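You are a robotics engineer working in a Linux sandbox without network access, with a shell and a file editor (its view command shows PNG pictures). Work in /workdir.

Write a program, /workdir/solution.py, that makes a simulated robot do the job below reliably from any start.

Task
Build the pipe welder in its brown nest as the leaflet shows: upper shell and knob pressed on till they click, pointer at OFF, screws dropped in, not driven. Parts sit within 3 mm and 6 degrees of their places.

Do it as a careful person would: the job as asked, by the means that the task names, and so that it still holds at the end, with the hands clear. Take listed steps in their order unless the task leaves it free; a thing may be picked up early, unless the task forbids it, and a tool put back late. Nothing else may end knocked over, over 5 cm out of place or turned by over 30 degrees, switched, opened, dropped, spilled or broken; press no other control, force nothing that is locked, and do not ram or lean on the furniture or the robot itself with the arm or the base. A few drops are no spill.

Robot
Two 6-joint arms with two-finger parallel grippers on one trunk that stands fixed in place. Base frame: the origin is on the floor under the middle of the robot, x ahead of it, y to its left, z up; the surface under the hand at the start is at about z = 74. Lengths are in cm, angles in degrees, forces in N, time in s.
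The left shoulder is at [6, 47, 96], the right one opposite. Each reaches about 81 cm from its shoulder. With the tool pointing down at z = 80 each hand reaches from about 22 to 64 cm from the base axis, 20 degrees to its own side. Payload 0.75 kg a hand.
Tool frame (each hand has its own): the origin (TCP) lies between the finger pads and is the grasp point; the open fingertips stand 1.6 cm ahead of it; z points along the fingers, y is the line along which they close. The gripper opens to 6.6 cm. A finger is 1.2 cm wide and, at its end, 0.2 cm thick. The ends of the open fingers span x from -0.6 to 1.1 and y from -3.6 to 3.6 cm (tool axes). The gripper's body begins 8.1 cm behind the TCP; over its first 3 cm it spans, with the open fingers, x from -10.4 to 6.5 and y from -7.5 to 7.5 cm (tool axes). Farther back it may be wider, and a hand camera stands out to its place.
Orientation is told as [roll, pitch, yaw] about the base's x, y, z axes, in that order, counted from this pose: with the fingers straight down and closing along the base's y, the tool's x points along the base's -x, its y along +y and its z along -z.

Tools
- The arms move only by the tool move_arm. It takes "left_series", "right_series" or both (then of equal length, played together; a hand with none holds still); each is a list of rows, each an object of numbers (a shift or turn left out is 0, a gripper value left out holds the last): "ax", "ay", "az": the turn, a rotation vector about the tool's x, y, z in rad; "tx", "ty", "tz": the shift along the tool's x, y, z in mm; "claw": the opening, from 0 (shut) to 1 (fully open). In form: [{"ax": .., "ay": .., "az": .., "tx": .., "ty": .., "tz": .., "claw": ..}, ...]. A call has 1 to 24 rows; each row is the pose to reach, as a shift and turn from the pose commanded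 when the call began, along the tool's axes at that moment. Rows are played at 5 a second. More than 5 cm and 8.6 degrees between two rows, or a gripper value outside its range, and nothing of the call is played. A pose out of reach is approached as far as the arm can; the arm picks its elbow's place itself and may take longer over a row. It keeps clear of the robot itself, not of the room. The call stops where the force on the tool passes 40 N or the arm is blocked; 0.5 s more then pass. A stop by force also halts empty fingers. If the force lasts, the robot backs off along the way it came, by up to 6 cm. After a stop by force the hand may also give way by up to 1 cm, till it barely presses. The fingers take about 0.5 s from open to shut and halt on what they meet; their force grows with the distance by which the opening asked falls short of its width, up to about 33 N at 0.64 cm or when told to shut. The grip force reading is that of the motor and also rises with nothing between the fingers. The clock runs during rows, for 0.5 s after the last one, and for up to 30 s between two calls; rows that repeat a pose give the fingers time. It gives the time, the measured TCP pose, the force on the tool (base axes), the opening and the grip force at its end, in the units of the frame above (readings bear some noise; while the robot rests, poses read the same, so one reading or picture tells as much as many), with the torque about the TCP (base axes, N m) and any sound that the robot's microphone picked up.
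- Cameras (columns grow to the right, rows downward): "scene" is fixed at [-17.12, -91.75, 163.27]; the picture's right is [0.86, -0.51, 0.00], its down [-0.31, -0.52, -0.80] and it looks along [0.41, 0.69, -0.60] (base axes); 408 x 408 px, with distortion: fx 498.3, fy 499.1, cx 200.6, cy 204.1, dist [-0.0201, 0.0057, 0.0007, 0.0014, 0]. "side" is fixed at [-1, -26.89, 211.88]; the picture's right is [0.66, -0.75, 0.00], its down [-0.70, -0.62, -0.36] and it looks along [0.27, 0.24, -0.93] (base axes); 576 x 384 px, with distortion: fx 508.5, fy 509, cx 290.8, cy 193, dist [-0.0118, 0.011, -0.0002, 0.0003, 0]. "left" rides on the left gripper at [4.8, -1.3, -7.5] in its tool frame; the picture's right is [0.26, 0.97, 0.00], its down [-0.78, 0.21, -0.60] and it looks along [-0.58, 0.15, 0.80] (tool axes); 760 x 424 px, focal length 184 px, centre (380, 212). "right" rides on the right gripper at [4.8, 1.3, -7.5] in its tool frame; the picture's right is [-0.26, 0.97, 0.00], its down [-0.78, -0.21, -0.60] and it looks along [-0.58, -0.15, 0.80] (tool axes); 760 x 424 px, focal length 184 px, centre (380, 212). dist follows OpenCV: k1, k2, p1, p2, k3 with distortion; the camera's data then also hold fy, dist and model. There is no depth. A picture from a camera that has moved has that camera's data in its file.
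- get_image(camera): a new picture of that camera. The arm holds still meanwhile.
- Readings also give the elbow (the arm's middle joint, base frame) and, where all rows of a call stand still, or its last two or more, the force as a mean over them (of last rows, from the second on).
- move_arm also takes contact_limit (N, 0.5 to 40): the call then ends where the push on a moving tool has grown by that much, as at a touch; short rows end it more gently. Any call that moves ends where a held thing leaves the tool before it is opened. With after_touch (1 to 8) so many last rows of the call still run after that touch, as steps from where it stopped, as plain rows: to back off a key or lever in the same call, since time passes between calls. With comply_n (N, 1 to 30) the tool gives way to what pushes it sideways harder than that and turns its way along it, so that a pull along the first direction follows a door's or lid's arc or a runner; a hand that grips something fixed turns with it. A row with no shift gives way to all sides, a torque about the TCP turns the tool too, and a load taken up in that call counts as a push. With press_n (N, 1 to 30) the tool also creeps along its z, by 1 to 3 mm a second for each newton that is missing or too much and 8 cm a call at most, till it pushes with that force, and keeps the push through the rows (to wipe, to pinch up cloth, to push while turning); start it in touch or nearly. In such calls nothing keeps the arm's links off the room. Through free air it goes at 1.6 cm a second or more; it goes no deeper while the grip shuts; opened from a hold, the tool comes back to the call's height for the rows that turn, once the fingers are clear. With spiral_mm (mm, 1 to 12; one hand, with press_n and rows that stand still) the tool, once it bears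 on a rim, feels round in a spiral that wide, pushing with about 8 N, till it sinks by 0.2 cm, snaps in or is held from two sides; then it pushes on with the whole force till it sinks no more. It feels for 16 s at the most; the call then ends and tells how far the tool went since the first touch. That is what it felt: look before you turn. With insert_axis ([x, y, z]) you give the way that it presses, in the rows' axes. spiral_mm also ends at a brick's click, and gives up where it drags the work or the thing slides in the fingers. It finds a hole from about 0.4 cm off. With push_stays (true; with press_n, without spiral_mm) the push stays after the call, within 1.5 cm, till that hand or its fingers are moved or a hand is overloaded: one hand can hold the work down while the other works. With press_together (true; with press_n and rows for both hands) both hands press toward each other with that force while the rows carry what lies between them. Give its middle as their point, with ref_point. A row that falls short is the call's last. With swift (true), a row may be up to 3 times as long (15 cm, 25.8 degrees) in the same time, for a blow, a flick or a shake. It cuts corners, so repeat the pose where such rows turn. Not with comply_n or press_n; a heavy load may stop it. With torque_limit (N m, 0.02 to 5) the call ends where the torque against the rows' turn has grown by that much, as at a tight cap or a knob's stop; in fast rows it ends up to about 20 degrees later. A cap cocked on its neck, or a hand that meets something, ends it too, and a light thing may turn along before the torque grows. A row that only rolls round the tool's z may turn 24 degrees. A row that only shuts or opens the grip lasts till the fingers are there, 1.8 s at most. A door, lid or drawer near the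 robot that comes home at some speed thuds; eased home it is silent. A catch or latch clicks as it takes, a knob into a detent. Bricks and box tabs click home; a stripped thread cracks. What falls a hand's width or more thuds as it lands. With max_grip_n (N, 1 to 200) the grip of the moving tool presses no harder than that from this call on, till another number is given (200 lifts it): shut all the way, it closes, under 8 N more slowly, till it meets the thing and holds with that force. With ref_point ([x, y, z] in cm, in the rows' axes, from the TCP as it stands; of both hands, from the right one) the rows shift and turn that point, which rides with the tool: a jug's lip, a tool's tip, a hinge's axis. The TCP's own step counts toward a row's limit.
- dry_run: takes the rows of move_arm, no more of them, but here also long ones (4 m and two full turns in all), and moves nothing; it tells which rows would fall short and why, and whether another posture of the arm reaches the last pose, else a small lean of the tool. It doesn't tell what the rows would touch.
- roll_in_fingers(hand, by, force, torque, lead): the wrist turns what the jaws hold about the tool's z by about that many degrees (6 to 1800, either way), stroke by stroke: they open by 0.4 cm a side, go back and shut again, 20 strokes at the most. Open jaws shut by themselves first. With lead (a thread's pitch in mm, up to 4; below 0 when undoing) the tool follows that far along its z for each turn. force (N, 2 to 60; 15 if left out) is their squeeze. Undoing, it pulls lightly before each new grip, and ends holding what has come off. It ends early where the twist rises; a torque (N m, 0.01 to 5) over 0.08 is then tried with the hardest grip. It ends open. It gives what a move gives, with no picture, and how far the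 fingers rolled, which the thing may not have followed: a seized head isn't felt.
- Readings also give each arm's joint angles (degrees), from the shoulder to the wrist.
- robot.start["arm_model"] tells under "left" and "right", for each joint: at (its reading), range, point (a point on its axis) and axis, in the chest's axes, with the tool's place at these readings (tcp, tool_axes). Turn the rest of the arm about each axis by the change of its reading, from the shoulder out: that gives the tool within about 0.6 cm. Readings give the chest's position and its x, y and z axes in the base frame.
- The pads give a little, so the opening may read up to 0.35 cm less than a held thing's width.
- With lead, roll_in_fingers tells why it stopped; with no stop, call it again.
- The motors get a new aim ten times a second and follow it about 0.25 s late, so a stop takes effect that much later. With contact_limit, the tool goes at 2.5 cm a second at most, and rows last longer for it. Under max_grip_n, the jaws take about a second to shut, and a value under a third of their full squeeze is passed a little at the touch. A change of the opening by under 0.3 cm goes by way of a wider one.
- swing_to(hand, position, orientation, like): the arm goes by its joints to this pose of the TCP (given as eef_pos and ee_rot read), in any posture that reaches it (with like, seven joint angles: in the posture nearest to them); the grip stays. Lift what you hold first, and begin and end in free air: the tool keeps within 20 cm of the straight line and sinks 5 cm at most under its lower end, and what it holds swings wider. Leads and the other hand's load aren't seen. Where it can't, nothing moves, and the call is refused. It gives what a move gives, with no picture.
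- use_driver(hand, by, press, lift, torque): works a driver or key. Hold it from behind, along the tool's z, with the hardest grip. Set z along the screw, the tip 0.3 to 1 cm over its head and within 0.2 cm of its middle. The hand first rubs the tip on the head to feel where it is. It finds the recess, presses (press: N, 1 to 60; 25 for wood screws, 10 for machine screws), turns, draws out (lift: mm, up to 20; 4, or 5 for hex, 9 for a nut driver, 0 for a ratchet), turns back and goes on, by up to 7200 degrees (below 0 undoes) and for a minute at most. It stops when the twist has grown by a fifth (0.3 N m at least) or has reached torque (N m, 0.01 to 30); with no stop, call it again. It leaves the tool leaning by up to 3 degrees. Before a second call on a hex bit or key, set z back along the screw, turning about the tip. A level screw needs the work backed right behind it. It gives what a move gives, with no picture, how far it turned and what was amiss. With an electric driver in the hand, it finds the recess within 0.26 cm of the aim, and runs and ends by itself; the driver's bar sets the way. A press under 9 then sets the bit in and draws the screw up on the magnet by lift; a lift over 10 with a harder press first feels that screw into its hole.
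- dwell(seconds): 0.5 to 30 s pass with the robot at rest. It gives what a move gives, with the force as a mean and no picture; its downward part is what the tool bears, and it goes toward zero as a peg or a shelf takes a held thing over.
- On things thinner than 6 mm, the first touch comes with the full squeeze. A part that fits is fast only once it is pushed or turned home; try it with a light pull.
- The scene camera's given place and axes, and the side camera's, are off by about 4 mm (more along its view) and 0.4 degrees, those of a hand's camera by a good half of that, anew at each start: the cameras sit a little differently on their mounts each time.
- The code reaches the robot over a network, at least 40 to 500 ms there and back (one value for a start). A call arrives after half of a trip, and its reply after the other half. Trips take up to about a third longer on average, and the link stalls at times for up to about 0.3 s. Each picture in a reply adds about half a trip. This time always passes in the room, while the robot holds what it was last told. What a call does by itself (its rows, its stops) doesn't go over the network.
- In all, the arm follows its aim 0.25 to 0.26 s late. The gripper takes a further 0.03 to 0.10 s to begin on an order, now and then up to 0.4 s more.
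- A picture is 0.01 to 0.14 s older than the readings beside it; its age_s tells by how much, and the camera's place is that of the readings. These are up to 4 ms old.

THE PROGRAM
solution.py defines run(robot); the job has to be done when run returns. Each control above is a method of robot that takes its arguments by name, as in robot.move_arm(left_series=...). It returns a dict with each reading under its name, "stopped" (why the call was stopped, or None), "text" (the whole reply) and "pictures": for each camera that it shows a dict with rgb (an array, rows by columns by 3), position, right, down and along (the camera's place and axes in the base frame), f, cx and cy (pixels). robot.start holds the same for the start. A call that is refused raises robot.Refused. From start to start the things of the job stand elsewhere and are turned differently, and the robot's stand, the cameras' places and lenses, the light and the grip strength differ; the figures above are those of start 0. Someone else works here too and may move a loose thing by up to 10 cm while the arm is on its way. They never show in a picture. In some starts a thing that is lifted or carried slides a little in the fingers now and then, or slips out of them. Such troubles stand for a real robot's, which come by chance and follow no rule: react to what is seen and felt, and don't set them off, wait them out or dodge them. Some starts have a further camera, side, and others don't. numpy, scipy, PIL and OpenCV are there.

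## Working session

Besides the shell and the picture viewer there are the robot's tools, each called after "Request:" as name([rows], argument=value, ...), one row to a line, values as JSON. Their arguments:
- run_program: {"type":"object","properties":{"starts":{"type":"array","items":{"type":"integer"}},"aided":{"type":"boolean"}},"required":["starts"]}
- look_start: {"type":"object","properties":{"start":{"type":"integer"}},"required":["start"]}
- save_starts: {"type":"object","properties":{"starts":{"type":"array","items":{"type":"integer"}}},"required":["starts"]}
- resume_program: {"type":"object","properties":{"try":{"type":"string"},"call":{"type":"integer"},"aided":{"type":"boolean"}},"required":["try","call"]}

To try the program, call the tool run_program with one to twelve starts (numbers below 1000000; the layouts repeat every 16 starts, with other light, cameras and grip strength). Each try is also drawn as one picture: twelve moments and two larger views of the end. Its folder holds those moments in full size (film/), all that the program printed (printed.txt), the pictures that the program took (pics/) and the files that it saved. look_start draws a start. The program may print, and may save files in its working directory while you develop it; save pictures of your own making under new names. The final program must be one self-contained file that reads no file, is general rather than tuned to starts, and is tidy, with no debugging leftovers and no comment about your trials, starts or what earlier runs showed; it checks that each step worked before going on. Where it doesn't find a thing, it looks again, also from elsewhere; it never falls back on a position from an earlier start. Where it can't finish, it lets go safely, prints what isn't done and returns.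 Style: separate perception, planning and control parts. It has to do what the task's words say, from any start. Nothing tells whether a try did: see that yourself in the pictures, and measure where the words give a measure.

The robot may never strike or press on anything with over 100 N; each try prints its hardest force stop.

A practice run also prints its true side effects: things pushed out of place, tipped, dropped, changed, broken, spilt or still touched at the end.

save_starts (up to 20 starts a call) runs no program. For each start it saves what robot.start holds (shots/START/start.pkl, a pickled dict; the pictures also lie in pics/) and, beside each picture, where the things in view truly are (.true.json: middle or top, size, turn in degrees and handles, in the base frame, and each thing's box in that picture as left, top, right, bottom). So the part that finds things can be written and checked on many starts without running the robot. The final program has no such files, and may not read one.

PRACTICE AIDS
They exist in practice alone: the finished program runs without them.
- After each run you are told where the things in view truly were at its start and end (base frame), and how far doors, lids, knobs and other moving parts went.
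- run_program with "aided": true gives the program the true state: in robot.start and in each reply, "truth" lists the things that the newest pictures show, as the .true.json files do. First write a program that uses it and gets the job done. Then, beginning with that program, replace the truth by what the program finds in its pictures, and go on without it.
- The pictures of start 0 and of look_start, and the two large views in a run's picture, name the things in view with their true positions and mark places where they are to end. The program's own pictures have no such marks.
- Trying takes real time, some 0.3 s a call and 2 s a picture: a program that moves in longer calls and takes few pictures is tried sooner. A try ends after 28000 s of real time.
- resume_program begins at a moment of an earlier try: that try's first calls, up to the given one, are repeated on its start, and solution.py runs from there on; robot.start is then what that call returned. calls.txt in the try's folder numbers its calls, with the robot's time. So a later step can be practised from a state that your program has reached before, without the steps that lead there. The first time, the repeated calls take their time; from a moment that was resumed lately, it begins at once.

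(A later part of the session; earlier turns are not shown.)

```bash
cd /workdir; sed -n 300,328p src/j_work.py; cat src/i_look.py
```

```text
        """Whether the hand can bring a load to its goal, the way that it now sits in the fingers."""
        arm, tool = load.arm, load.tool_at(0)
        if not arm.chain.reaches(arm.chain.forward(arm.calibration.joints(tool)), 0.3):
            return False
        if angle_between(load.held, inverse(load.move.grasp.hand)) < 4:
            return True
        judge = Judge(self.scene.relief([load.name]))
        return judge.relief.room(apply(tool, BODY_POINTS), 0.2) > 0 and judge.fingers_room(tool, arm.gap, 0.0) > -0.5

    def carry(self, load, height):
        """Brings a load over its goal, or over one that looks alike if it has turned in the fingers."""
        arm = load.arm
        for attempt in range(3):
            if not self.is_reachable(load):
                _, goal = Judge(self.scene.relief([load.name])).best(
                    arm, load.hand(), [load.goal @ twist for twist in load.kind.alike()], arm.gap, height, 0.35, 0.4)
                if goal is None:
                    break
                load.twist, load.goal = load.twist @ inverse(load.goal) @ goal, goal
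            arm.travel(load.tool_at(height), None, CRUISE + load.hanging())
            self.sight(load)
            if self.is_reachable(load):
                return
        raise Mishap("the %s has turned in the fingers" % load.name)

    def sight(self, load):
        """Measures the load and its goal in one picture."""
        view = self.lookout.look(load.arm, load)
        if load.move.to_seat and self.scene.seated:
# ======================================================================================
# The job: looking round
# ======================================================================================

CRUISE = BENCH_Z + 8.0
PARKED = {"left": flat_pose(28, 45, 100, -5) @ DOWN, "right": flat_pose(28, -45, 100, 5) @ DOWN}
OUTER_SIDE = {"left": -1, "right": 1}
ROUNDS = {"left": [(-12, -11), (-27, -11), (-42, -11), (-42, 3), (-28, 10), (-13, 8)],
          "right": [(5, -11), (20, -11), (35, -11), (35, 3), (20, 3), (4, 3), (4, 15), (19, 16), (35, 15), (31, 26)]}


class Lookout:
    """Takes the hands' cameras round, and keeps the scene up to date."""

    def __init__(self, robot):
        self.robot, self.sounds = robot, []
        self.arms = [Arm(robot, side, self.sounds) for side in ("left", "right")]
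        self.scene, self.active = None, None

    def use(self, arm):
        """Parks the other arm."""
        for other in self.arms:
            if other is not arm and self.active is not arm:
                self.park(other)
        self.active = arm

    def park(self, arm):
        if length((arm.tool - PARKED[arm.side])[:3, 3]) > 4:
            arm.travel(PARKED[arm.side], cruise=CRUISE + 3)

    def look(self, arm, load=None):
        """A view from a hand's camera, placed by the station."""
        picture, view = arm.look()
        if load is None and arm.camera.mount_views < 4 and arm.gap > 1:
            arm.camera.learn_mount(picture, arm.gap)
            view = arm.camera.view(picture, arm.gap)
        view.bare = view.hidden
        if load is not None:
            view.cover(load.kind.shape.moved(view.tool @ load.held), 5)
        scene = self.scene
        others = join([BENCH_TOP.moved(scene.station)] + scene.solids([load.name] if load else []))
        fit = arm.camera.locate(view, STATION, scene.station, others)
        view.placed = fit.support > 0.4
        note("look", arm.side, "%.2f" % fit.support, fit.count, difference(arm.calibration.tool(view.joints), view.tool))
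        return view

    def visit(self, arm, point, distance, slope=0.14, spun=0.0, gap=FULL_GAP):
        """A list with the view of a point from a distance; it is empty if the arm can't get there."""
        tool = Judge(self.scene.relief()).vantage(arm, point, distance, slope, spun, gap)
        if tool is None:
            return []
        self.use(arm)
        arm.travel(tool, gap, CRUISE)
        return [self.look(arm)]

    def find_station(self):
        """Finds the station with the fixed cameras, or else with those of the hands."""
        pictures = self.robot.start["pictures"]
        fixed = [camera for camera in pictures if camera not in OUTER_SIDE]
        station, match = find_station([pictures[camera] for camera in fixed])
        if match < 0.25:
            for arm in self.arms:
                self.park(arm)
            station, match = find_station([self.robot.get_image(camera=camera)["pictures"][camera] for camera in pictures])
        if match < 0.15:
            raise Mishap("the nest isn't in sight")
        self.scene = Scene(station)

    def calibrate(self, arm):
        """Shows a hand's camera the station from several sides."""
        side = OUTER_SIDE[arm.side]
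        arm.camera.learn_mount(self.robot.start["pictures"][arm.side], arm.gap)
        for attempt in range(3):
            views = []
            for x, y, distance, spun, gap in ((9, 0, 28, 0, FULL_GAP), (9, -2, 21, 50, 4), (18, 0, 18, -50, 2.5),
                                              (9, 2, 17, -100 * side, 1.5)):
                point = apply(self.scene.station, [side * x, y - 3 * attempt, 1])
                views += self.visit(arm, point, distance, spun=spun + 20 * attempt, gap=gap)
            if sum(view.placed for view in views) >= 3:
                return views
            arm.calibration.forget()
        raise Mishap("the %s camera doesn't make out the station" % arm.side)

    def make_round(self, arm, points):
        return [view for x, y in points
                for view in self.visit(arm, apply(self.scene.station, [x, y, 1]), 21, spun=25 * OUTER_SIDE[arm.side])]

    def prepare(self):
        """Finds the station, the leaflet and the parts."""
        self.find_station()
        views = []
        for arm in self.arms:
            views += self.calibrate(arm) + self.make_round(arm, ROUNDS[arm.side][:6])
        self.scene.leaflet = find_leaflet(views, self.scene.station)
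        views += self.make_round(self.arms[1], ROUNDS["right"][6:])
        self.take_stock(views, self.scene.loose())

    def take_stock(self, views, names, near=None, reach=0.0):
        found = Stock(self.scene, views, names).take(names, near, reach) if views else {}
        for name, finding in found.items():
            note("found", name, "sc %.1f q %.2f sup %.2f" % (finding.score, finding.quality, finding.fit.support), apply(inverse(self.scene.station), apply(finding.place, KINDS[name].middle)), "yaw %.0f lean %.0f" % (yaw_of(finding.place), lean_of(finding.place)), fit=finding.fit)
            self.scene.places[name] = finding.place
        return found

    def arms_near(self, point):
        """Both arms, the handier one first."""
        return sorted(self.arms, key=lambda arm: length(point - arm.chain.shoulder) - 8 * (arm is self.active))

    def inspect(self, name):
        """Looks closely at where a part was last seen. Tells whether it is there."""
        scene, kind, point = self.scene, KINDS[name], self.scene.middle(name)
        views = []
        for arm in self.arms_near(point):
            for spun in () if views else sorted((-45, 45), key=lambda angle: abs(angle - arm.joints[5])):
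                views += self.visit(arm, point, 19 if kind.big else 14, 0.3 if kind.big else 0.5, spun)
        if not views:
            return False
        if kind.screw:
            return self.find_in(name, views, point, 2.5)
        standing = next((self.standing(name, views, place) for place in scene.stands(name)
                         if length(apply(place, kind.middle) - point) < 3), None)
        names = [other for other in LOOK_ALIKE if other in scene.loose()] if name in LOOK_ALIKE else [name]
        found = Stock(scene, views, names).assign(names, point, 0.6 * kind.radius + 1, name)
        for other, finding in found.items():
            note("close", other, "sc %.1f q %.2f sup %.2f" % (finding.score, finding.quality, finding.fit.support), difference(scene.places.get(other, pose()), finding.place), "lean %.0f" % lean_of(finding.place), fit=finding.fit)
            scene.places[other] = finding.place
        if standing and standing.plausible and (name not in found or standing.fit.support > 0.7 * found[name].fit.support):
            scene.places[name] = standing.place
            return True
        return name in found

    def find_in(self, name, views, near=None, reach=np.inf):
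        """Looks for a loose part in some views, within reach of a point. Tells whether it was found."""
        scene = self.scene
        if not KINDS[name].screw:
            names = [other for other in scene.loose()
                     if near is None or other not in scene.places or length(scene.middle(other) - near) < reach]
            return name in self.take_stock(views, names, near, reach)
        place = Litter(scene, views, name).find(scene.station[:3, 3] if near is None else near, reach)
        if place is not None:
            scene.places[name] = place
        return place is not None

    def search(self, name, near):
        """Looks for a part round a point, then all over the bench. Tells whether it was found."""
        self.scene.places.pop(name, None)
        if near is not None:
            x, y, _ = apply(inverse(self.scene.station), near)
            points = [(x, y)] + [(np.clip(x + dx, -48, 40), np.clip(y + dy, -13, 26)) for dx, dy in circle(0, 0, 8, 4)]
            if self.find_in(name, self.make_round(self.arms_near(near)[0], points), near, 16):
                return True
        return self.find_in(name, [view for arm in self.arms for view in self.make_round(arm, ROUNDS[arm.side])])

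    def locate(self, name, handled):
        """Makes sure of a part's pose. Tells whether it was found."""
        scene, kind = self.scene, KINDS[name]
        if not handled and scene.at_home(name):
            return True
        near = scene.middle(name) if name in scene.places else None
        if near is not None and self.inspect(name):
            return True
        for place in scene.stands(name) if handled else ():
            if near is None or length(apply(place, kind.middle) - near) > 3:
                scene.places[name] = place
                if self.inspect(name):
                    return True
        return any(self.search(name, point) and self.inspect(name) for point in (near, None))

    def measure(self, name, views, place, shift, turning, expected=None):
        """The fit of a part near a pose, give or take a shift and a turn."""
        kind = KINDS[name]
        middle = apply(place, kind.middle)
        prior = carried(belief(shift, turning), place[:3, 3] - middle)
        reach = int(np.clip(np.max(shift) * 25, 4, 10))
        fit = Fit(views, kind.shape, place, prior, self.scene.backdrop([name], middle), (reach, max(3, reach // 2), 3, 2),
                  3.0 if kind.big else 2.0, expected)
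        note("measure", name, "%.2f" % fit.support, fit.count, difference(place, fit.place), fit=fit)
        return fit

    def spot(self, name, views, place):
        """What some views show round a pose of a part, set against all else that is there."""
        kind, scene = KINDS[name], self.scene
        ground = Relief(scene.station, [(BENCH_TOP + STATION).moved(scene.station)] + scene.solids([name]))
        middle = apply(place, kind.middle)
        return Spot(middle, [Evidence(view, ground) for view in views], ground, scene.backdrop([name], middle),
                    kind.radius + 0.3)

    def standing(self, name, views, place):
        """The finding of a part in or over one of its stands, or None if the views don't show that place."""
        spot = self.spot(name, views, place)
        found = spot.standing(name, place) if spot.patches else None
        note("standing", name, *(["sc %.1f q %.2f sup %.2f" % (found.score, found.quality, found.fit.support), difference(place, found.place), found.plausible] if found else []), fit=found and found.fit)
        return found

    def shows(self, name, view, place):
        """How well a view's colours bear out a part in a pose, from -1 to 1."""
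        spot = self.spot(name, [view], place)
        if not spot.patches:
            return 0.0
        explained, _, area = spot.best_shift(KINDS[name], place, np.zeros((1, 3)), 1500, spot.backdrop)
        note("shows", name, "%.2f of %.1f" % (explained / max(area, 0.1), area))
        return explained / max(area, 0.1)

    def find_shell(self, view):
        """Refines the place of what is built so far, by the shell that shows most. It has some play in its nest."""
        scene = self.scene
        name = "upper shell" if "upper shell" in scene.seated else "lower shell"
        fit = self.measure(name, [view], scene.places[name], [0.08, 0.08, 0.04], [0.15, 0.15, 0.7],
                           scene.seat("lower shell") @ KINDS[name].seat)
        if fit.support > 0.25:
            scene.seat_part(name, fit.place)
```

```bash
cd /workdir; cat src/dc_screw.py; cat dev/sol_exp.py
```

```text
class RodSight:
    """A thin held part in some pictures. The fingers hide most of its edges, so it is found by its two ends,
    which stay put in the pictures while the ground moves.

    head and end tell how far its upper and lower ends lie from where they are expected, across the picture
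    and up along the part. place is its expected pose in the last view.
    """

    STEP = 0.025
    HEAD = PIVOT = np.array([0.0, 0.0, 2.56])

    def __init__(self, views, place):
        self.views, self.place = views, place
        ray = unit(apply(place, self.HEAD / 2) - views[-1].eye)
        across = unit(np.cross(place[:3, 2], ray))
        self.axes = np.array([across, np.cross(ray, across)])
        self.slant = float(place[:3, 2] @ self.axes[1])
        self.head, self.end = np.zeros((2, 2))
        self.head_noise = self.end_noise = 1.0

    def _colours(self, point, offsets):
        pixels = self.views[-1].project(apply(self.place, point) + offsets @ self.axes)
        return np.array([view.colours(pixels) for view in self.views])

    def pose(self, slide, swing, closing):
        """The part's likeliest pose, if it may have slid and its tip swung by so much since it was last measured."""
        pivot = apply(self.place, self.PIVOT)
        information = belief(slide, np.degrees(swing / self.PIVOT[2])) + np.outer(*[np.r_[closing, 0, 0, 0] / 0.02] * 2)
        pull = np.zeros(6)
        for point, offset, noise in ((self.HEAD, self.head, self.head_noise), (np.zeros(3), self.end, self.end_noise)):
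            rows = np.c_[self.axes, np.cross(apply(self.place, point) - pivot, self.axes)] / noise
            information, pull = information + rows.T @ rows, pull + rows.T @ offset / noise
        return nudged(self.place @ pose(self.PIVOT), np.linalg.solve(information, pull)) @ pose(-self.PIVOT)


def pointing(head, point):
    """The pose of a screw with its head at one point and its shank toward another."""
    axis = unit(head - point)
    return pose(head, spin(unit(np.cross(UP, axis)) * np.arccos(min(axis[2], 1.0)))) @ pose(-RodSight.HEAD)


class ScrewSight(RodSight):
    """A held screw. Its shank shows as a band of one colour, unlike what lies to either side of it.

    sunk: how much of it a hole hides. clarity: how sharply the band ends.
    """

    CONTRASTS = np.array([[0.12, 0.12, 0.12], [0.7, -0.7, 0], [0.45, 0.45, -0.9]])

    def __init__(self, views, place, sunk=0.0):
        super().__init__(views, place)
        span = (self.HEAD[2] - sunk) * self.slant
        rises, sides = np.arange(max(span - 0.6, 0.3), -1.0, -self.STEP), np.arange(-0.7, 0.71, self.STEP)
        middles = np.stack(np.broadcast_arrays(sides[:, None] * (1 - rises / max(span, 0.7)), rises), -1)
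        votes = self._votes(sunk * UP, middles, (rises > 0.15) & (rises < 0.8))
        scores = np.cumsum(votes, 1) * self.STEP - 0.4 * rises ** 2 - 1.0 * sides[:, None] ** 2
        side, end = np.unravel_index(scores.argmax(), scores.shape)
        self.end = middles[side, end] - [0, 0.04]
        self.clarity = float(votes[side, max(end - 12, 0):end + 1].mean() - votes[side, end:end + 12].mean())
        self.end_noise = 0.05 / np.clip(self.clarity, 0.1, 0.9) ** 1.5

    def _votes(self, origin, middles, shank):
        """For points on some lines from the head, how much more they look like its shank than like the ground."""
        left, *inner, right = (self._colours(origin, middles + [side, 0]) @ self.CONTRASTS.T
                               for side in (-0.25, -0.06, 0, 0.06, 0.25))
        inner, between = np.mean(inner, 0), right - left
        spread = np.sum(between ** 2, -1)
        ground = left + np.clip(np.sum((inner - left) * between, -1) / (spread + 1), 0.1, 0.9)[..., None] * between
        own = np.median(inner[:, :, shank], (0, 2))[:, None]
        contrast = own - ground
        strength = np.sum(contrast ** 2, -1)
        share = np.clip(np.sum((inner - ground) * contrast, -1) / (strength + 1), 0, 1)
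        grey = np.interp(np.linalg.norm(own[..., 1:], axis=-1) / (own[..., 0] + 5), (0.8, 1.8), (1, 0))
        return ((2 * share * grey - 1) * strength / (strength + 200 + 0.15 * spread)).mean(0)


class StemSight(RodSight):
    """A held indicator. Its ends are where its hue stops."""

    HEAD, PIVOT = np.array([0.0, 0.0, 2.8]), np.array([0.0, 0.0, 1.95])

    def __init__(self, views, place, kind):
        super().__init__(views, place)
        extent = (apply(place, kind.shape.corners()) - apply(place, self.PIVOT)) @ self.axes[1]
        rises = np.arange(extent.min() - 1.0, extent.max() + 0.6, self.STEP)
        offsets = np.stack(np.broadcast_arrays(np.array([-0.12, 0, 0.12])[:, None], rises), -1)
        colours, channel = self._colours(self.PIVOT, offsets), int(np.argmax(kind.colours[0]))
        rest = np.delete(colours, channel, -1).max(-1) * (1.25 if channel == 0 else 1.0)
        hue = (colours[..., channel] - rest) / (colours.sum(-1) + 40)
        hue = hue.max(1).min(0)
        own = np.median(hue[np.abs(rises) < 0.2])
        if own > 0.06:
            votes = np.clip(hue / own - 0.55, -0.25, 0.25) * self.STEP
            sums = np.cumsum(votes)
            head = rises[(sums - 0.1 * (rises - extent.max()) ** 2).argmax()] - extent.max() + 0.04
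            end = rises[(sums + 0.05 * (rises - extent.min()) ** 2).argmin()] - extent.min() - 0.13
            if abs(end) > 0.2:
                self.head, self.end, self.head_noise, self.end_noise = np.array([0, head]), np.array([0, end]), 0.15, 0.08


class Litter(Stock):
    """Finds a screw that isn't held. It shows as a short grey streak, unlike the ground round it, with one end thicker.

    PATTERN: points along and across a lying screw from its middle, and how much a streak counts at each.
    TRUST: what is added to the score of a screw that stands in its hole.
    """

    CELL, TRUST = 0.125, 0.13
    PATTERN = np.array([(along, 0, 0.1) for along in np.linspace(-1.15, 1.25, 10)]
                       + [(along, side, -0.04) for along in np.linspace(-1.2, 0.6, 6) for side in (-0.36, 0.36)]
                       + [(along, side, 0.03) for along in (1.12, 1.28) for side in (-0.17, 0.17)]
                       + [(along, side, -0.06) for along in (-1.15, -0.95) for side in (-0.22, 0.22)]
                       + [(along, 0, -0.1) for along in (-2.0, -1.7, -1.5, 1.55, 1.75, 2.0)]
                       + [(1.2, side, -0.04) for side in (-0.5, 0.5)])

    def __init__(self, scene, views, name):
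        super().__init__(scene, views, [name])
        self.hide(join([LABEL.moved(scene.seat("upper shell"))] + [
            KINDS[other].shape.moved(scene.places[other]) for other in scene.seated if KINDS[other].weight]), 1)
        self.kind, self.stands = KINDS[name], scene.stands(name)
        self.streaks = [self._streaks(evidence) for evidence in self.evidences]
        level, highest = (self.ground.height(self.points.reshape(-1, 3), margin)[0].reshape(self.points.shape[:2])
                          for margin in (0.0, 0.7))
        self.points[..., 2] = scene.station[2, 3] + level + 0.22
        brink = apply(inverse(scene.station), self.points)[..., 1] < BENCH_EDGE
        self.uneven = np.clip(2 * (highest - cv2.erode(level, np.ones((9, 9), np.uint8)) + brink) - 0.3, 0, 1)

    @staticmethod
    def _streaks(evidence):
        """How much each pixel looks like a thin grey thing."""
        rgb = evidence.rgb.clip(0, 255).astype(np.uint8)
        own, ground = rgb.astype(np.float32), cv2.medianBlur(rgb, 15).astype(np.float32)
        tint, ground_tint = tint_of(own), tint_of(ground)
        brighter = (own - ground).mean(2) / (ground.mean(2) + 20)
        contrast = np.hypot(np.maximum(brighter / 0.22, -brighter / 0.7),
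                            (ground_tint - tint).clip(0) / (0.008 + 0.4 * ground_tint))
        grey = np.clip((0.12 + 0.9 * ground_tint - tint) / 0.1, 0, 1) * np.clip((own.max(2) - 45) / 25, 0, 1)
        return contrast.clip(0, 1) * grey * np.clip(0.6 + 10 * evidence.surprise.astype(np.float32), 0, 1)

    def _seen(self, points):
        """How clearly the views show a streak at some points."""
        total, weight = 0.0, 0.1
        for evidence, streaks in zip(self.evidences, self.streaks):
            worth, pixels = evidence.worth(points)[1], evidence.view.project(points).astype(np.float32)
            total, weight = total + worth * cv2.remap(streaks, pixels, None, cv2.INTER_LINEAR), weight + worth
        return total / weight

    def _improve(self, flat):
        """The best score and pose near a guess: a screw's middle, and the yaw and the slope toward its head."""
        guess, changes = flat, np.array(list(itertools.product((0, -1, 1), repeat=5))) * [0.15, 0.15, 0.2, 0.12, 0.18]
        for step in (1, 1, 0.6, 0.6, 0.35, 0.35, 0.2):
            guesses = guess + step * changes
            axes = Rotation.from_euler("yz", guesses[:, [4, 3]] * [-1, 1]).as_matrix().transpose(0, 2, 1)
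            scores = self._seen(guesses[:, None, :3] + self.PATTERN[:, :2] @ axes[:, :2]) @ self.PATTERN[:, 2]
            scores -= np.abs(guesses - flat) @ [0, 0, 0.15, 0, 0.12] + (guesses[:, 2] < flat[2] - 0.07)
            guess = guesses[scores.argmax()]
        if (np.abs(guess - flat)[[2, 4]] < 0.2).all():
            guess[[2, 4]] = flat[[2, 4]]
        place = flat_pose(*guess[:3], np.degrees(guess[3])) @ turn("y", 90 - np.degrees(guess[4]))
        return scores.max(), place @ pose(-self.kind.middle)

    def _lying(self, window, inside):
        """The best score and pose of a screw that lies in a part of the grid."""
        points, uneven, yaws, scores = self.points[window], self.uneven[window], np.arange(0, 360, 10), []
        chart = self._seen(points).astype(np.float32)
        for yaw in yaws:
            kernel = np.zeros((35, 35), np.float32)
            cells = np.rint(self.PATTERN[:, :2] @ turn("z", -yaw)[:2, :2] / self.CELL).astype(int) + 17
            np.add.at(kernel, (cells[:, 1], cells[:, 0]), self.PATTERN[:, 2])
            scores.append(cv2.filter2D(chart, -1, kernel))
        best = np.where(inside, np.max(scores, 0) - 0.12 * uneven, -1)
        yaws, found = yaws[np.argmax(scores, 0)] + yaw_of(self.scene.station), []
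        while len(found) < 10 and best.max() > -1:
            cell = np.unravel_index(best.argmax(), best.shape)
            for flip in (0, 180):
                score, place = self._improve(np.r_[points[cell], np.radians(yaws[cell] + flip), 0.05])
                found.append((score - 0.2 * uneven[cell], place))
            best[np.linalg.norm((points - points[cell])[..., :2], axis=2) < 1.5] = -1
        return max(found, key=lambda item: item[0])

    def _standing(self, heads, axes=UP):
        """The best score and pose among some standing screws. A head shows as a disc, a bare shank as a band."""
        axes, drops = np.broadcast_to(axes, heads.shape), np.linspace(0.35, 2.45, 8)
        shanks = heads[:, None] - drops[:, None] * axes[:, None]
        below, own = self.ground.height(shanks.reshape(-1, 3), 0.0)
        bare, scores = (own > below + 0.05).reshape(len(heads), -1), []
        for evidence, streaks in zip(self.evidences, self.streaks):
            def seen(points):
                return cv2.remap(streaks, evidence.view.project(points).astype(np.float32), None, cv2.INTER_LINEAR)

            rays = heads - evidence.view.eye
            rays /= np.linalg.norm(rays, axis=1, keepdims=True)
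            slant = np.linalg.norm(np.cross(rays, axes), axis=1, keepdims=True)
            across = np.cross(rays, axes) / (slant + 1e-6)
            plane, flank = np.stack([across, np.cross(across, rays)], 1), 0.36 * across[:, None]
            disc = seen(heads[:, None] + np.r_[[(0, 0)], circle(0, 0, 0.15, 4)] @ plane).mean(1)
            ring = np.sort(seen(heads[:, None] + circle(0, 0, 0.48, 8) @ plane), 1)[:, :-1].mean(1)
            band = seen(shanks) - 0.35 * (1 + seen(shanks + flank) + seen(shanks - flank))
            band *= bare * (evidence.worth(shanks)[1] > 0) * (drops * slant > 0.25) * np.sqrt(slant)
            scores.append(np.ma.array(0.5 * disc - 0.35 * ring + 0.14 * band.sum(1), mask=evidence.worth(heads)[1] == 0))
        scores = np.ma.array(scores)
        witnesses = np.minimum((scores.count(0) + 1) / (min(len(scores), 2) + 1), 1)
        scores = (scores.mean(0) + scores.min(0)).filled(0) / 2 * witnesses
        best = scores.argmax()
        return scores[best], pointing(heads[best], heads[best] - axes[best])

    def _on_end(self, window, inside):
        """The best score and pose of a screw that stands on its tip in a part of the grid."""
        heads = self.points[window] + RodSight.HEAD - 0.2 * UP
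        likely = np.argsort(-self._seen(heads)[inside])[:2000]
        return self._standing(heads[inside][likely])

    def _askew(self, stand):
        """The best score and pose of a screw that has stuck in a hole's wall, or leans on its rim."""
        head, rim = apply(stand, RodSight.HEAD), self.ground.height(stand[None, :3, 3], 0.4)
        stuck = np.vstack([head + grid_of_shifts(0.8, 0.1) + lift * UP for lift in (0.25, 0.45)])
        axes = np.array([spin(np.radians([*lean, 0]))[:, 2] for angle in (12, 24, 36, 48)
                         for lean in circle(0, 0, angle, 16)] * 4)
        leaning = apply(stand, (rim[0] - rim[1]) * UP) + axes * np.repeat([1.4, 1.7, 2.0, 2.3], len(axes) // 4)[:, None]
        return max(self._standing(stuck), self._standing(leaning, axes), key=lambda item: item[0])

    def in_hole(self, stand):
        """How well the views bear out a screw that stands in a hole as it should."""
        heads = apply(stand, RodSight.HEAD) + grid_of_shifts(0.15, 0.05)
        return self._standing(np.vstack([heads + lift * UP for lift in (-0.1, 0, 0.1)]))[0]

    def find(self, near, reach):
        """The pose of the screw within reach of a point, or None. One that stands also looks like one that lies."""
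        inside = np.linalg.norm((self.points - near)[..., :2], axis=2) < reach
        if not inside.any() or not self.evidences:
            return None
        window = tuple(np.s_[max(cells.min() - 17, 0):cells.max() + 18] for cells in np.nonzero(inside))
        found = [self._on_end(window, inside[window])]
        for stand in self.stands:
            if length((stand[:3, 3] - near)[:2]) < reach + 0.5:
                found += [(self.in_hole(stand) + self.TRUST, stand), self._askew(stand)]
        score, place = max(found, key=lambda item: item[0])
        note("upright", np.array([item[0] for item in found]), apply(inverse(self.scene.station), apply(place, self.kind.middle)), lean_of(place))
        if score > 0.55:
            return place
        score, place = self._lying(window, inside[window])
        note("litter", score, apply(inverse(self.scene.station), apply(place, self.kind.middle)), lean_of(place))
        return place if score > 0.5 else None
import sys; sys.path.insert(0,'/workdir/dev')
import lib, traceback, random
from lib import *
lib.ATTEMPTS=6
LIMIT=770
class Late(BaseException): pass
class Done(Exception): pass
def nearest(R,p):
    return min((x for x in R.all if x['name']=='shell screw'),key=lambda x:length(x['centre']-p),default=None)
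def closings(s,R,k):
    sc=k.scene; w=Worker(k); rng=random.Random(s); names=['screw %d'%i for i in range(1,6)]; M=sc.station@inverse(station_pose(s))
    close=Arm.close; ctx={}
    def many(arm,asked,gently):
        if not ctx: return close(arm,asked,gently)
        home=apply(inverse(M),sc.middle(ctx['name'])); vs=[0,1,2,3,0,2]; rng.shuffle(vs)
        for v in vs[:5]:
            a=nearest(R,home); tip=apply(arm.tool,TIP)
            if v==0: arm.set_gap(asked)
            if v==1: arm.set_gap(asked,max_grip_n=5); arm.set_gap(asked,max_grip_n=200)
            if v==2: arm.set_gap(0.56); arm.set_gap(asked)
            if v==3: arm.set_gap(0.33)
            b=nearest(R,home); T=arm.tool; y=unit(T[:3,1]*[1,1,0]); x=np.cross(y,UP); x=x*np.sign(x@T[:3,2]); B=np.array([x,y,UP])
            d=B@(np.array(b['centre'])-a['centre']); head=apply(sc.places[ctx['name']],RodSight.HEAD); hit=length((np.array(b['centre'])-ctx['c0'])[:2])>0.17
            note('CLOSE',v,arm.side,ctx['lean'],apply(inverse(T),head)-TIP,d,B@(apply(T,TIP)-tip),b['tilt'],arm.gap,arm.grip,'HIT' if hit else '-')
            if hit: ctx.clear(); return
            arm.set_gap(1.6)
            if rng.random()<0.5: arm.sweep(rng.uniform(-.15,.15)*x+rng.uniform(-.12,.12)*y)
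        raise Done()
    Arm.close=many
    while names:
        if LOG['clock']>LIMIT: raise Late()
        name=rng.choice(names); home=sc.places[name]=sc.station@KINDS[name].home; P=Planner(sc,k.arms,name); lean=rng.choice((16,24,32,32))
        bite=KINDS[name].bite+[rng.choice((-.15,0,0,.2)),0,rng.choice((0,0,-.3))]
        arms=sorted(k.arms,key=lambda a:(a is not k.active)^(rng.random()<.15))
        g=Grasp(0,(0,0,2.56),0,0.55,lean,bite,False); move=next(filter(None,(P.pick(a,g,home) for a in arms)),None)
        if move is None: continue
        move=move.ending(0,home,False); c=nearest(R,apply(inverse(M),sc.middle(name)))
        ctx.update(name=name,lean=lean)
        app=Worker.approach
        def approach(self,n,m):
            t=app(self,n,m); ctx['c0']=np.array(nearest(R,apply(inverse(M),sc.middle(name)))['centre']); return t
        Worker.approach=approach
        try:
            try: w.pick(name,move)
            finally: Worker.approach=app; hit=not ctx; ctx.clear()
        except Done: move.arm.rise(2.0); continue
        except Mishap as e: note('MISHAP',str(e)); w.upset=True
        if not hit: w.recover(); continue
        names.remove(name); w.failed=[]
        for attempt in range(4):
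            if w.load is not None: break
            try:
                if w.upset: w.recover()
                if not k.inspect(name): break
                t=nearest(R,apply(inverse(M),sc.middle(name))); note('WEDGE',apply(M,t['centre'])-apply(home,KINDS[name].middle),t['tilt'],sc.middle(name)-apply(home,KINDS[name].middle))
                w.take(name)
            except Mishap as e: note('MISHAP',str(e)); w.upset=True
        note('UNWEDGED',w.load is not None)
        if w.load is not None:
            arm=w.load.arm; w.load.refine(k.look(arm,w.load),sc); arm.travel(shifted(arm.tool,[-6,0,0])); arm.set_gap(2); w.load=None; sc.places.pop(name)
def drops(s,R,k):
    w=Worker(k); aim=Worker.aim_screw; bad=[]
    def dropping(self,load):
        if load.name not in LOG.setdefault('dropped',[]):
            LOG['dropped'].append(load.name); arm=load.arm; how=(s//2+len(LOG['dropped']))%3
            if how==1:
                aim(self,load); arm.glide(shifted(load.tool_at(load.kind.entry+.8),self.scene.station[:3,:3]@[random.choice((-1.2,1.2)),0,0]))
            if how==2:
                arm.travel(blend(arm.tool,load.tool_at(load.kind.entry+1.2),.6),None,CRUISE+2)
            note('DEVDROP',apply(inverse(self.scene.station),apply(arm.tool,TIP)))
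            arm.set_gap(1.4); arm.set_gap(0.15); load.check_hold()
        return aim(self,load)
    Worker.aim_screw=dropping
    screws=['screw %d'%((s//2+i)%5+1) for i in range(5)]
    for n in ['lower shell','upper shell']+screws:
        try: ok=w.install(n)
        except Exception:
            note('CRASH',traceback.format_exc()); ok=False; w.upset=True
        dev_truth(R,k.scene,n,s); note('STEP',n,ok,'cpu',time.process_time())
        if not ok:
            w.withdraw()
            if n.endswith('shell'): break
def run(robot):
    s,R=dev_robot(robot); k=Lookout(R); k.find_station()
    for arm in k.arms: k.calibrate(arm)
    T=true_scene(s%16); M=k.scene.station@inverse(T.station)
    k.scene.places.update({n:M@p for n,p in T.places.items()}); k.scene.leaflet=M@T.leaflet
    inner=lib.note
    def timed(*a,**kw):
        inner(*a,**kw)
        if a[0] in('ATTEMPT','TRY') and LOG['clock']>LIMIT: raise Late()
    lib.note=timed
    try: (drops if s%2 else closings)(s,R,k)
    except Late: print('late')
```

```bash
cd /workdir; cat src/h_plan.py; cat /tmp/wd.py; cat dev/lg.py
```

```text
# ======================================================================================
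# Planning: grasps, and ways to bring a part to its seat
# ======================================================================================


def finger_points(gap):
    """Points on the fingers, in the tool's frame."""
    points = []
    for rise in np.r_[np.arange(0, 2.5, 0.2), np.arange(2.5, 7.1, 0.75)]:
        inner, outer = gap / 2 + FINGER_TAPER * rise, gap / 2 + 0.2 + 0.43 * min(rise, 5.6)
        xs = np.linspace(-0.13 - 0.365 * rise, 0.84 + (0.2 if rise < 5 else 0.3) * rise, 5 + int(rise))
        points += [(x, sign * y, TIP_Z - rise) for x in xs for y in (inner, outer) for sign in (-1, 1)]
    return np.array(points)


BODY_POINTS = np.array([(x, y, z) for z in (-8.1, -11.1, -15.0) for x, half in (
    (-10.4, 3.0), (-8.0, 3.0), (-5.5, 3.0), (-3.0, 7.5), (0.0, 7.5), (3.0, 7.5), (4.8, 3.5), (6.5, 3.5))
                        for y in np.linspace(-half, half, 7)])
BODY_GUARD = np.array([(9.1, 0, -9), (-6, 0, -9)] + [(x, side * y, -9) for side in (-1, 1)
                                                     for x, y in ((0, 10.7), (7, 7.5), (-4.5, 7.5))])
STAND_EDGE = 15.2
LEANS = (0, 8, -8, 16, -16, 24, -24, 32, -32, 40, -38, 46, -44, 52)
OPENING, LETTING_GO = 0.9, 0.36
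SHALLOW_BITE = np.array([-0.35, 0.0, -0.15])
DETOUR = 20.0


class Grasp:
    """A way to hold a part: hand is the tool's pose in the part's frame, bite the point's offset from the fingertips."""

    def __init__(self, cost, point, yaw, width, lean, bite, spare, opening=OPENING):
        self.cost, self.point, self.width, self.lean, self.spare = cost, np.array(point, float), width, lean, spare
        self.opening = opening
        self.hand = pose(point) @ turn("z", yaw - 90) @ DOWN @ turn("y", -lean) @ pose(-TIP - bite)

    def gap(self, twist=0.0):
        """The opening with which the fingers come down."""
        return min(self.width + self.opening + abs(twist) / 40, FULL_GAP)

    def twisted(self, place, twist):
        """The pose into which the closing fingers turn a part."""
        pivot = apply(place, self.point)
        return pose(pivot) @ turn("z", twist) @ pose(-pivot) @ place


def grasps_of(kind, upright=True):
    leans = LEANS if upright else LEANS + (90, -90, 70, -70, 110, -110, 136, -136, 128, -128, 142, -142)
    bites = [(12 * back, kind.bite + back * UP) for back in ((0,) if upright else (0, 0.2, 0.35))]
    costs = {lean: kind.big * max(0, abs(lean) - 20) for lean in leans}
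    if kind.screw:
        bites = bites[:1] + [(6, SHALLOW_BITE)] * (not upright)
        costs = {lean: 30 * (lean < 16) + 1.2 * max(0, lean - 32) * (lean < 56) for lean in leans if 0 <= lean <= 90}
    opening, step = OPENING if upright else 0.5, 14 if kind.screw else 3
    return [Grasp(step * rank + extra + cost, point, yaw + flip, width, lean, bite, rank >= len(kind.grips), opening)
            for rank, (point, yaw, width) in enumerate(kind.grips + kind.spare) for flip in (0, 180)
            for lean, cost in costs.items() for extra, bite in bites]


def tool_lean(tool):
    return 180 - lean_of(tool)


class Judge:
    """Rates poses of a hand among the things on the bench. Lower is better; None means impossible."""

    def __init__(self, relief):
        self.relief = relief
        self._fingers = {}

    def fingers_room(self, tool, gap, margin):
        gap = round(gap, 1)
        if gap not in self._fingers:
            self._fingers[gap] = finger_points(gap)
        return self.relief.room(apply(tool, self._fingers[gap]), margin)

    def widest(self, tool, width):
        """How wide there is room to open the fingers round a part."""
        spare = next((spare for spare in (1.2, 0.9, 0.7, 0.5) if self.fingers_room(tool, width + spare, 0.1) > 0), LETTING_GO)
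        return min(width + spare, FULL_GAP)

    def opening(self, tool, least):
        """The opening with which the fingers best come down round a part."""
        spare = next((spare for spare in (0.9, 0.6, 0.3) if self.fingers_room(tool, least + spare, 0.4) > 0), 0)
        return min(least + spare, FULL_GAP)

    def reach(self, arm, tool, lift):
        chain = arm.chain
        if chain.stretch(tool) < -4:
            return None
        for height in (lift, 0):
            joints = arm.calibration.joints(shifted(tool, height * UP))
            read = chain.forward(joints)
            if not chain.reaches(read, 0.7) or apply(read, BODY_GUARD)[:, 0].min() < STAND_EDGE:
                return None
        return (4 * max(0.0, 2.5 - chain.stretch(read)) + 1.5 * max(0.0, joints[1] - 65)
                + 0.2 * max(0.0, abs(joints[5]) - 140) + 0.5 * max(0.0, 30 - joints[4]))

    def hand(self, arm, tool, gap, lift, sink=0.0):
        """sink: how much higher than planned the hand may let go."""
        if tool[2, 2] > -0.56 or abs(tool[2, 1]) > 0.45:
            return None
        cost = self.reach(arm, tool, lift)
        if cost is None or self.relief.room(apply(tool, BODY_POINTS), 0.6) < 0.3:
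            return None
        for margin, penalty in ((0.4, 0), (0.2, 4), (0.1, 10), (0.0, 25)):
            if self.fingers_room(tool, gap, margin) + sink > 0.02:
                return cost + penalty + 40 * abs(tool[2, 1])
        return None

    def best(self, arm, hand, places, gap, lift, lean_cost, sink=0.0):
        """The cost and the best of some poses of a part that look alike."""
        rated = []
        for place in places:
            tool = place @ hand
            cost = self.hand(arm, tool, gap, lift, sink)
            if cost is not None:
                spun = abs(arm.chain.solve(tool)[5])
                rated.append((cost + lean_cost * tool_lean(tool) + 0.01 * spun, place))
        return min(rated, key=lambda item: item[0]) if rated else (None, None)

    def vantage(self, arm, point, distance, slope, spun, gap):
        """A free pose from which the camera has a point in view; slope tells how obliquely."""
        bearing = arm.chain.bearing(point)
        options = itertools.product(range(-20, 57, 4), range(-90, 91, 15), (0, 3, 6), (0, 2, 4, 6))
        for lean, swivel, farther, outward in sorted(options, key=lambda item: np.abs(item) @ (0.1, 0.05, 0.7, 0.7)):
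            tool = turn("z", bearing) @ turn("y", -lean) @ turn("z", spun + swivel) @ DOWN
            aim = [4.8 - slope * (distance + farther), 0, distance + farther - 7.5]
            tool = shifted(tool, point + [outward, 0, 0] - apply(tool, aim))
            cost = self.reach(arm, tool, 0)
            if cost is not None and cost < 3 and self.relief.room(apply(tool, BODY_POINTS), 1.5) > 1.5 and \
                    self.fingers_room(tool, gap, 1.0) > 1:
                return tool
        return None

    def pressing(self, arms, point):
        """The arm and the pose with which shut fingertips best press on a point, or None."""
        rated = []
        for arm, lean in itertools.product(arms, LEANS[:9]):
            hand = Grasp(0, (0, 0, 0.5 * abs(np.sin(np.radians(lean)))), 0, 0, lean, 0, False).hand
            cost, place = self.best(arm, hand, [flat_pose(*point, yaw) for yaw in range(0, 360, 20)], 0, 3.0, 0.5, 0.2)
            if cost is not None:
                rated.append((cost, arm, place @ hand))
        return min(rated, key=lambda item: item[0])[1:] if rated else None


class Move:
    """One pick and place: the arm, the grasp, and the part's pose before and after.

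    twist: how far the closing fingers turn the part.
    """

    def __init__(self, cost, arm, grasp, start, twist, goal=None, to_seat=False):
        self.cost, self.arm, self.grasp, self.start, self.twist = cost, arm, grasp, start, twist
        self.goal, self.to_seat = goal, to_seat

    def ending(self, cost, goal, to_seat):
        return Move(self.cost + cost, self.arm, self.grasp, self.start, self.twist, goal, to_seat)


def cheapest(moves):
    return min((move for move in moves if move is not None), key=lambda move: move.cost, default=None)


class Planner:
    """Finds the next move for a part: straight to its seat, or to a free spot from which that is easier.

    Grasps like those that have failed count as dearer.
    """

    def __init__(self, scene, arms, name, failed=()):
        self.scene, self.arms, self.name, self.kind = scene, arms, name, KINDS[name]
        self.judge = Judge(scene.relief(without=[name]))
        self.place = scene.places[name]
        self.grasps = grasps_of(self.kind, lean_of(self.place) < 45)
        for grasp, other in itertools.product(self.grasps, failed):
            grasp.cost += (other.width == grasp.width) * (10 if abs(other.lean - grasp.lean) < 10 else 5)
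        seats = [scene.seat(name) @ twist for twist in self.kind.alike()]
        self.endings = []
        fitting = [grasp for grasp in self.grasps if not (grasp.spare and (self.kind.stands or self.kind.screw))]
        for arm, grasp in itertools.product(arms, fitting):
            cost, goal = self.judge.best(arm, grasp.hand, seats, grasp.width + LETTING_GO, self.kind.entry + 1.5, 0.35,
                                         self.kind.drop if self.kind.screw else min(0.3, self.kind.entry / 2))
            if cost is not None:
                self.endings.append((cost + 2 * DETOUR * grasp.spare, arm, grasp, goal))
        self.endings.sort(key=lambda item: item[0] + item[2].cost)

    def pick(self, arm, grasp, place, twists=(0,), sink=0.0):
        for twist in twists:
            starts = [place @ alike for alike in self.kind.alike(True)]
            turned = [grasp.twisted(start, twist) for start in starts] if twist else starts
            cost, best = self.judge.best(arm, grasp.hand, turned, grasp.gap(twist), 3.0, 0.2, sink)
            if cost is not None:
                start = next(start for start, other in zip(starts, turned) if other is best)
                return Move(cost + grasp.cost + abs(twist), arm, grasp, start, twist)
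        return None

    def picks(self, twists=(0,), sink=0.0):
        """The ways to take the part up as it lies, the best first."""
        moves = [self.pick(arm, grasp, self.place, twists, sink) for arm in self.arms for grasp in self.grasps]
        return sorted(filter(None, moves), key=lambda move: move.cost)

    def put(self, picks, spots):
        """The best move that sets the part down in one of some poses."""
        rated = [(pick, self.judge.best(pick.arm, pick.grasp.hand, spots, pick.grasp.gap(), 3.0, 0.2)) for pick in picks]
        return cheapest(pick.ending(cost + DETOUR, spot, False) for pick, (cost, spot) in rated if cost is not None)

    def direct(self, place):
        best = None
        for cost, arm, grasp, goal in self.endings:
            if best is not None and cost + grasp.cost >= best.cost:
                break
            pick = self.pick(arm, grasp, place)
            best = cheapest([best, pick and pick.ending(cost, goal, True)])
        return best

    def free_spots(self, side, near):
        """Poses of the part on one of its sides, on level ground with room round them, nearest to a point first."""
        kind, relief = self.kind, self.judge.relief
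        side = shifted(side, -apply(side, kind.middle) * [1, 1, 0] - apply(side, kind.skin)[:, 2].min() * UP)
        body = np.unique(np.round(apply(side, kind.skin) * [2, 2, 0]) / 2, axis=0)
        base = body * (0.6 if kind.big else 2.0)
        grid = np.array(list(itertools.product(np.arange(-36, 39, 2.0), np.arange(-15, 12, 2.0), [0.0])))
        grid[:, 2] = relief.height(apply(self.scene.station, grid), 0.0)[0]
        for x, y, level in grid[np.argsort(np.linalg.norm(apply(self.scene.station, grid) - near, axis=1))]:
            for yaw in range(0, 360, 30) if level < 1.1 else ():
                spot = flat_pose(x, y, level, yaw)
                points, spot = apply(spot, body), self.scene.station @ spot
                if points[:, 1].min() > BENCH_EDGE + 1 and points[:, 0].max() < 40 and \
                        relief.room(apply(spot, body), 0.8 if kind.big else 1.8) > -0.1 and \
                        relief.height(apply(spot, base), 0.0)[0].min() > level - 0.1:
                    yield spot @ side

    def detour(self, to_beat, twists=(0,)):
        """The best move to an upright pose from which the part can go to its seat."""
        picks = [pick for pick in self.picks(twists) if abs(pick.grasp.lean) < 56][:14]
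        if not picks or not self.endings:
            return None
        best, floor = None, DETOUR + picks[0].cost + self.endings[0][0]
        for count, spot in enumerate(self.free_spots(pose(), self.place[:3, 3]) if floor < to_beat else ()):
            way = 0.05 * length(spot[:3, 3] - self.place[:3, 3]) + 0.01 * count
            if floor + way + 2 >= to_beat:
                break
            move = self.put(picks, [spot])
            onward = self.direct(spot) if move is not None and move.cost + way < to_beat else None
            if onward is not None and move.cost + onward.cost + way < to_beat:
                best, to_beat = move, move.cost + onward.cost + way
        return best

    def turn_round(self):
        """A move that lays a fallen part so that it can then be stood up, or taken to its seat."""
        picks = (self.picks() or self.picks(sink=0.2))[:30]
        sides = [side for side, _ in self.kind.sides() if 45 < lean_of(side) < 135]
        if picks and lean_of(self.place) < 135:
            alike = [side @ twist for side in sides for twist in self.kind.alike(True)]
            sides = [min(alike, key=lambda side: (side @ picks[0].grasp.hand)[2, 2])]
        elif self.kind.turns == ROUND:
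            sides = [side @ twist for side in sides for twist in self.kind.alike()[::2]]
        standing = [grasp for grasp in self.grasps if 36 < abs(grasp.lean) < 56]
        for side in sides if picks else ():
            handy = picks[0].arm.chain.shoulder * [1, 0.6, 0] + [32, 0, BENCH_Z]
            for spot in itertools.islice(self.free_spots(side, handy), 240):
                move = self.put(picks, [spot])
                if move is not None and not self.kind.stands:
                    if self.direct(spot):
                        return move
                elif move is not None:
                    onward = filter(None, (self.pick(move.arm, grasp, spot) for grasp in standing))
                    upright = [shifted(turn("z", yaw), apply(spot, self.kind.middle) * [1, 1, 0]
                                       + apply(spot, self.kind.skin)[:, 2].min() * UP) for yaw in range(0, 360, 30)]
                    if self.put(list(onward), upright):
                        return move
        return None

    def put_back(self, move, held):
        """A move that stands a held part on the bench, with the hand turned as it was meant to be if need be."""
        for hand in (inverse(held), move.grasp.hand):
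            for spot in itertools.islice(self.free_spots(pose(), self.place[:3, 3]), 600):
                if self.judge.hand(move.arm, spot @ hand, move.grasp.gap(), 3.0) is not None:
                    return Move(0, move.arm, move.grasp, self.place, 0, spot @ hand @ held)
        return Move(0, move.arm, move.grasp, self.place, 0, move.start @ move.grasp.hand @ held)

    def next_move(self):
        if not self.kind.stands:
            return self.direct(self.place) or (self.turn_round() if lean_of(self.place) > 45 else None)
        if lean_of(self.place) > 45:
            return self.detour(np.inf) or self.turn_round()
        direct = self.direct(self.place)
        return self.detour(np.inf if direct is None else direct.cost) or direct or self.detour(np.inf, (14, -14, 28, -28))
import sys; sys.path.insert(0,'/workdir/dev')
from lib import *
def show(s,a,b):
    run='033_start%d'%s if s>67 else '032_start%d'%s; M=inverse(station_pose(s)); n=-1; home=None; out=[]; last=None
    for k,kw,o in replies(run):
        if o is None: continue
        n+=1
        if n<a: continue
        if n>b: break
        if k!='move_arm': continue
        h='left' if 'left_series' in kw else 'right'; rows=kw[h+'_series']
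        t=o.get('truth'); t=t['things'] if isinstance(t,dict) else t or []
        T=M@tool_of(o,h); tip=apply(T,TIP); S=[(apply(M,x['centre']),x['tilt']) for x in t if x['name']=='shell screw']
        if not S: continue
        if home is None:
            c=min(S,key=lambda x:length(x[0]-tip))[0]; home=np.array([round(c[0]/3.5)*3.5,13.5,1.7]); t0=tip; print('==',run,h,'tool x',T[:2,0].round(2))
        c,tilt=min(S,key=lambda x:length(x[0]-home)); c=c-home
        print(n,'' if rows[-1].get('claw') is None else 'claw%.2f'%(rows[-1]['claw']*6.6),'tip',(tip-t0).round(2),'scr',c.round(1),tilt,'F',(M[:3,:3]@o[h+'_contact_force']).round(0),'gap',o[h+'_finger_gap'],round(o[h+'_grip_force']),'STOP' if o['stopped'] else '')
np.set_printoptions(suppress=True)
for a in sys.argv[1:]: show(*map(int,a.split(',')))
import sys,re
# lg.py run_start part [maxlines] [skip]
run,part=sys.argv[1:3]; mx=int(sys.argv[3]) if len(sys.argv)>3 else 60; skip=int(sys.argv[4]) if len(sys.argv)>4 else 0; on=False; n=0
for l in open('/workdir/runs/%s/log.txt'%run.replace('_','_start')):
    w=l.split()
    if len(w)>3 and w[2]=='ATTEMPT' and ' '.join(w[3:]).startswith(part): on=True
    if on and not (len(w)>2 and w[2]=='look' and float(w[4])>.45):
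        n+=1
        if skip<n<=mx+skip: print(l.rstrip()[:210])
    if on and len(w)>2 and w[2]=='STEP': break
```

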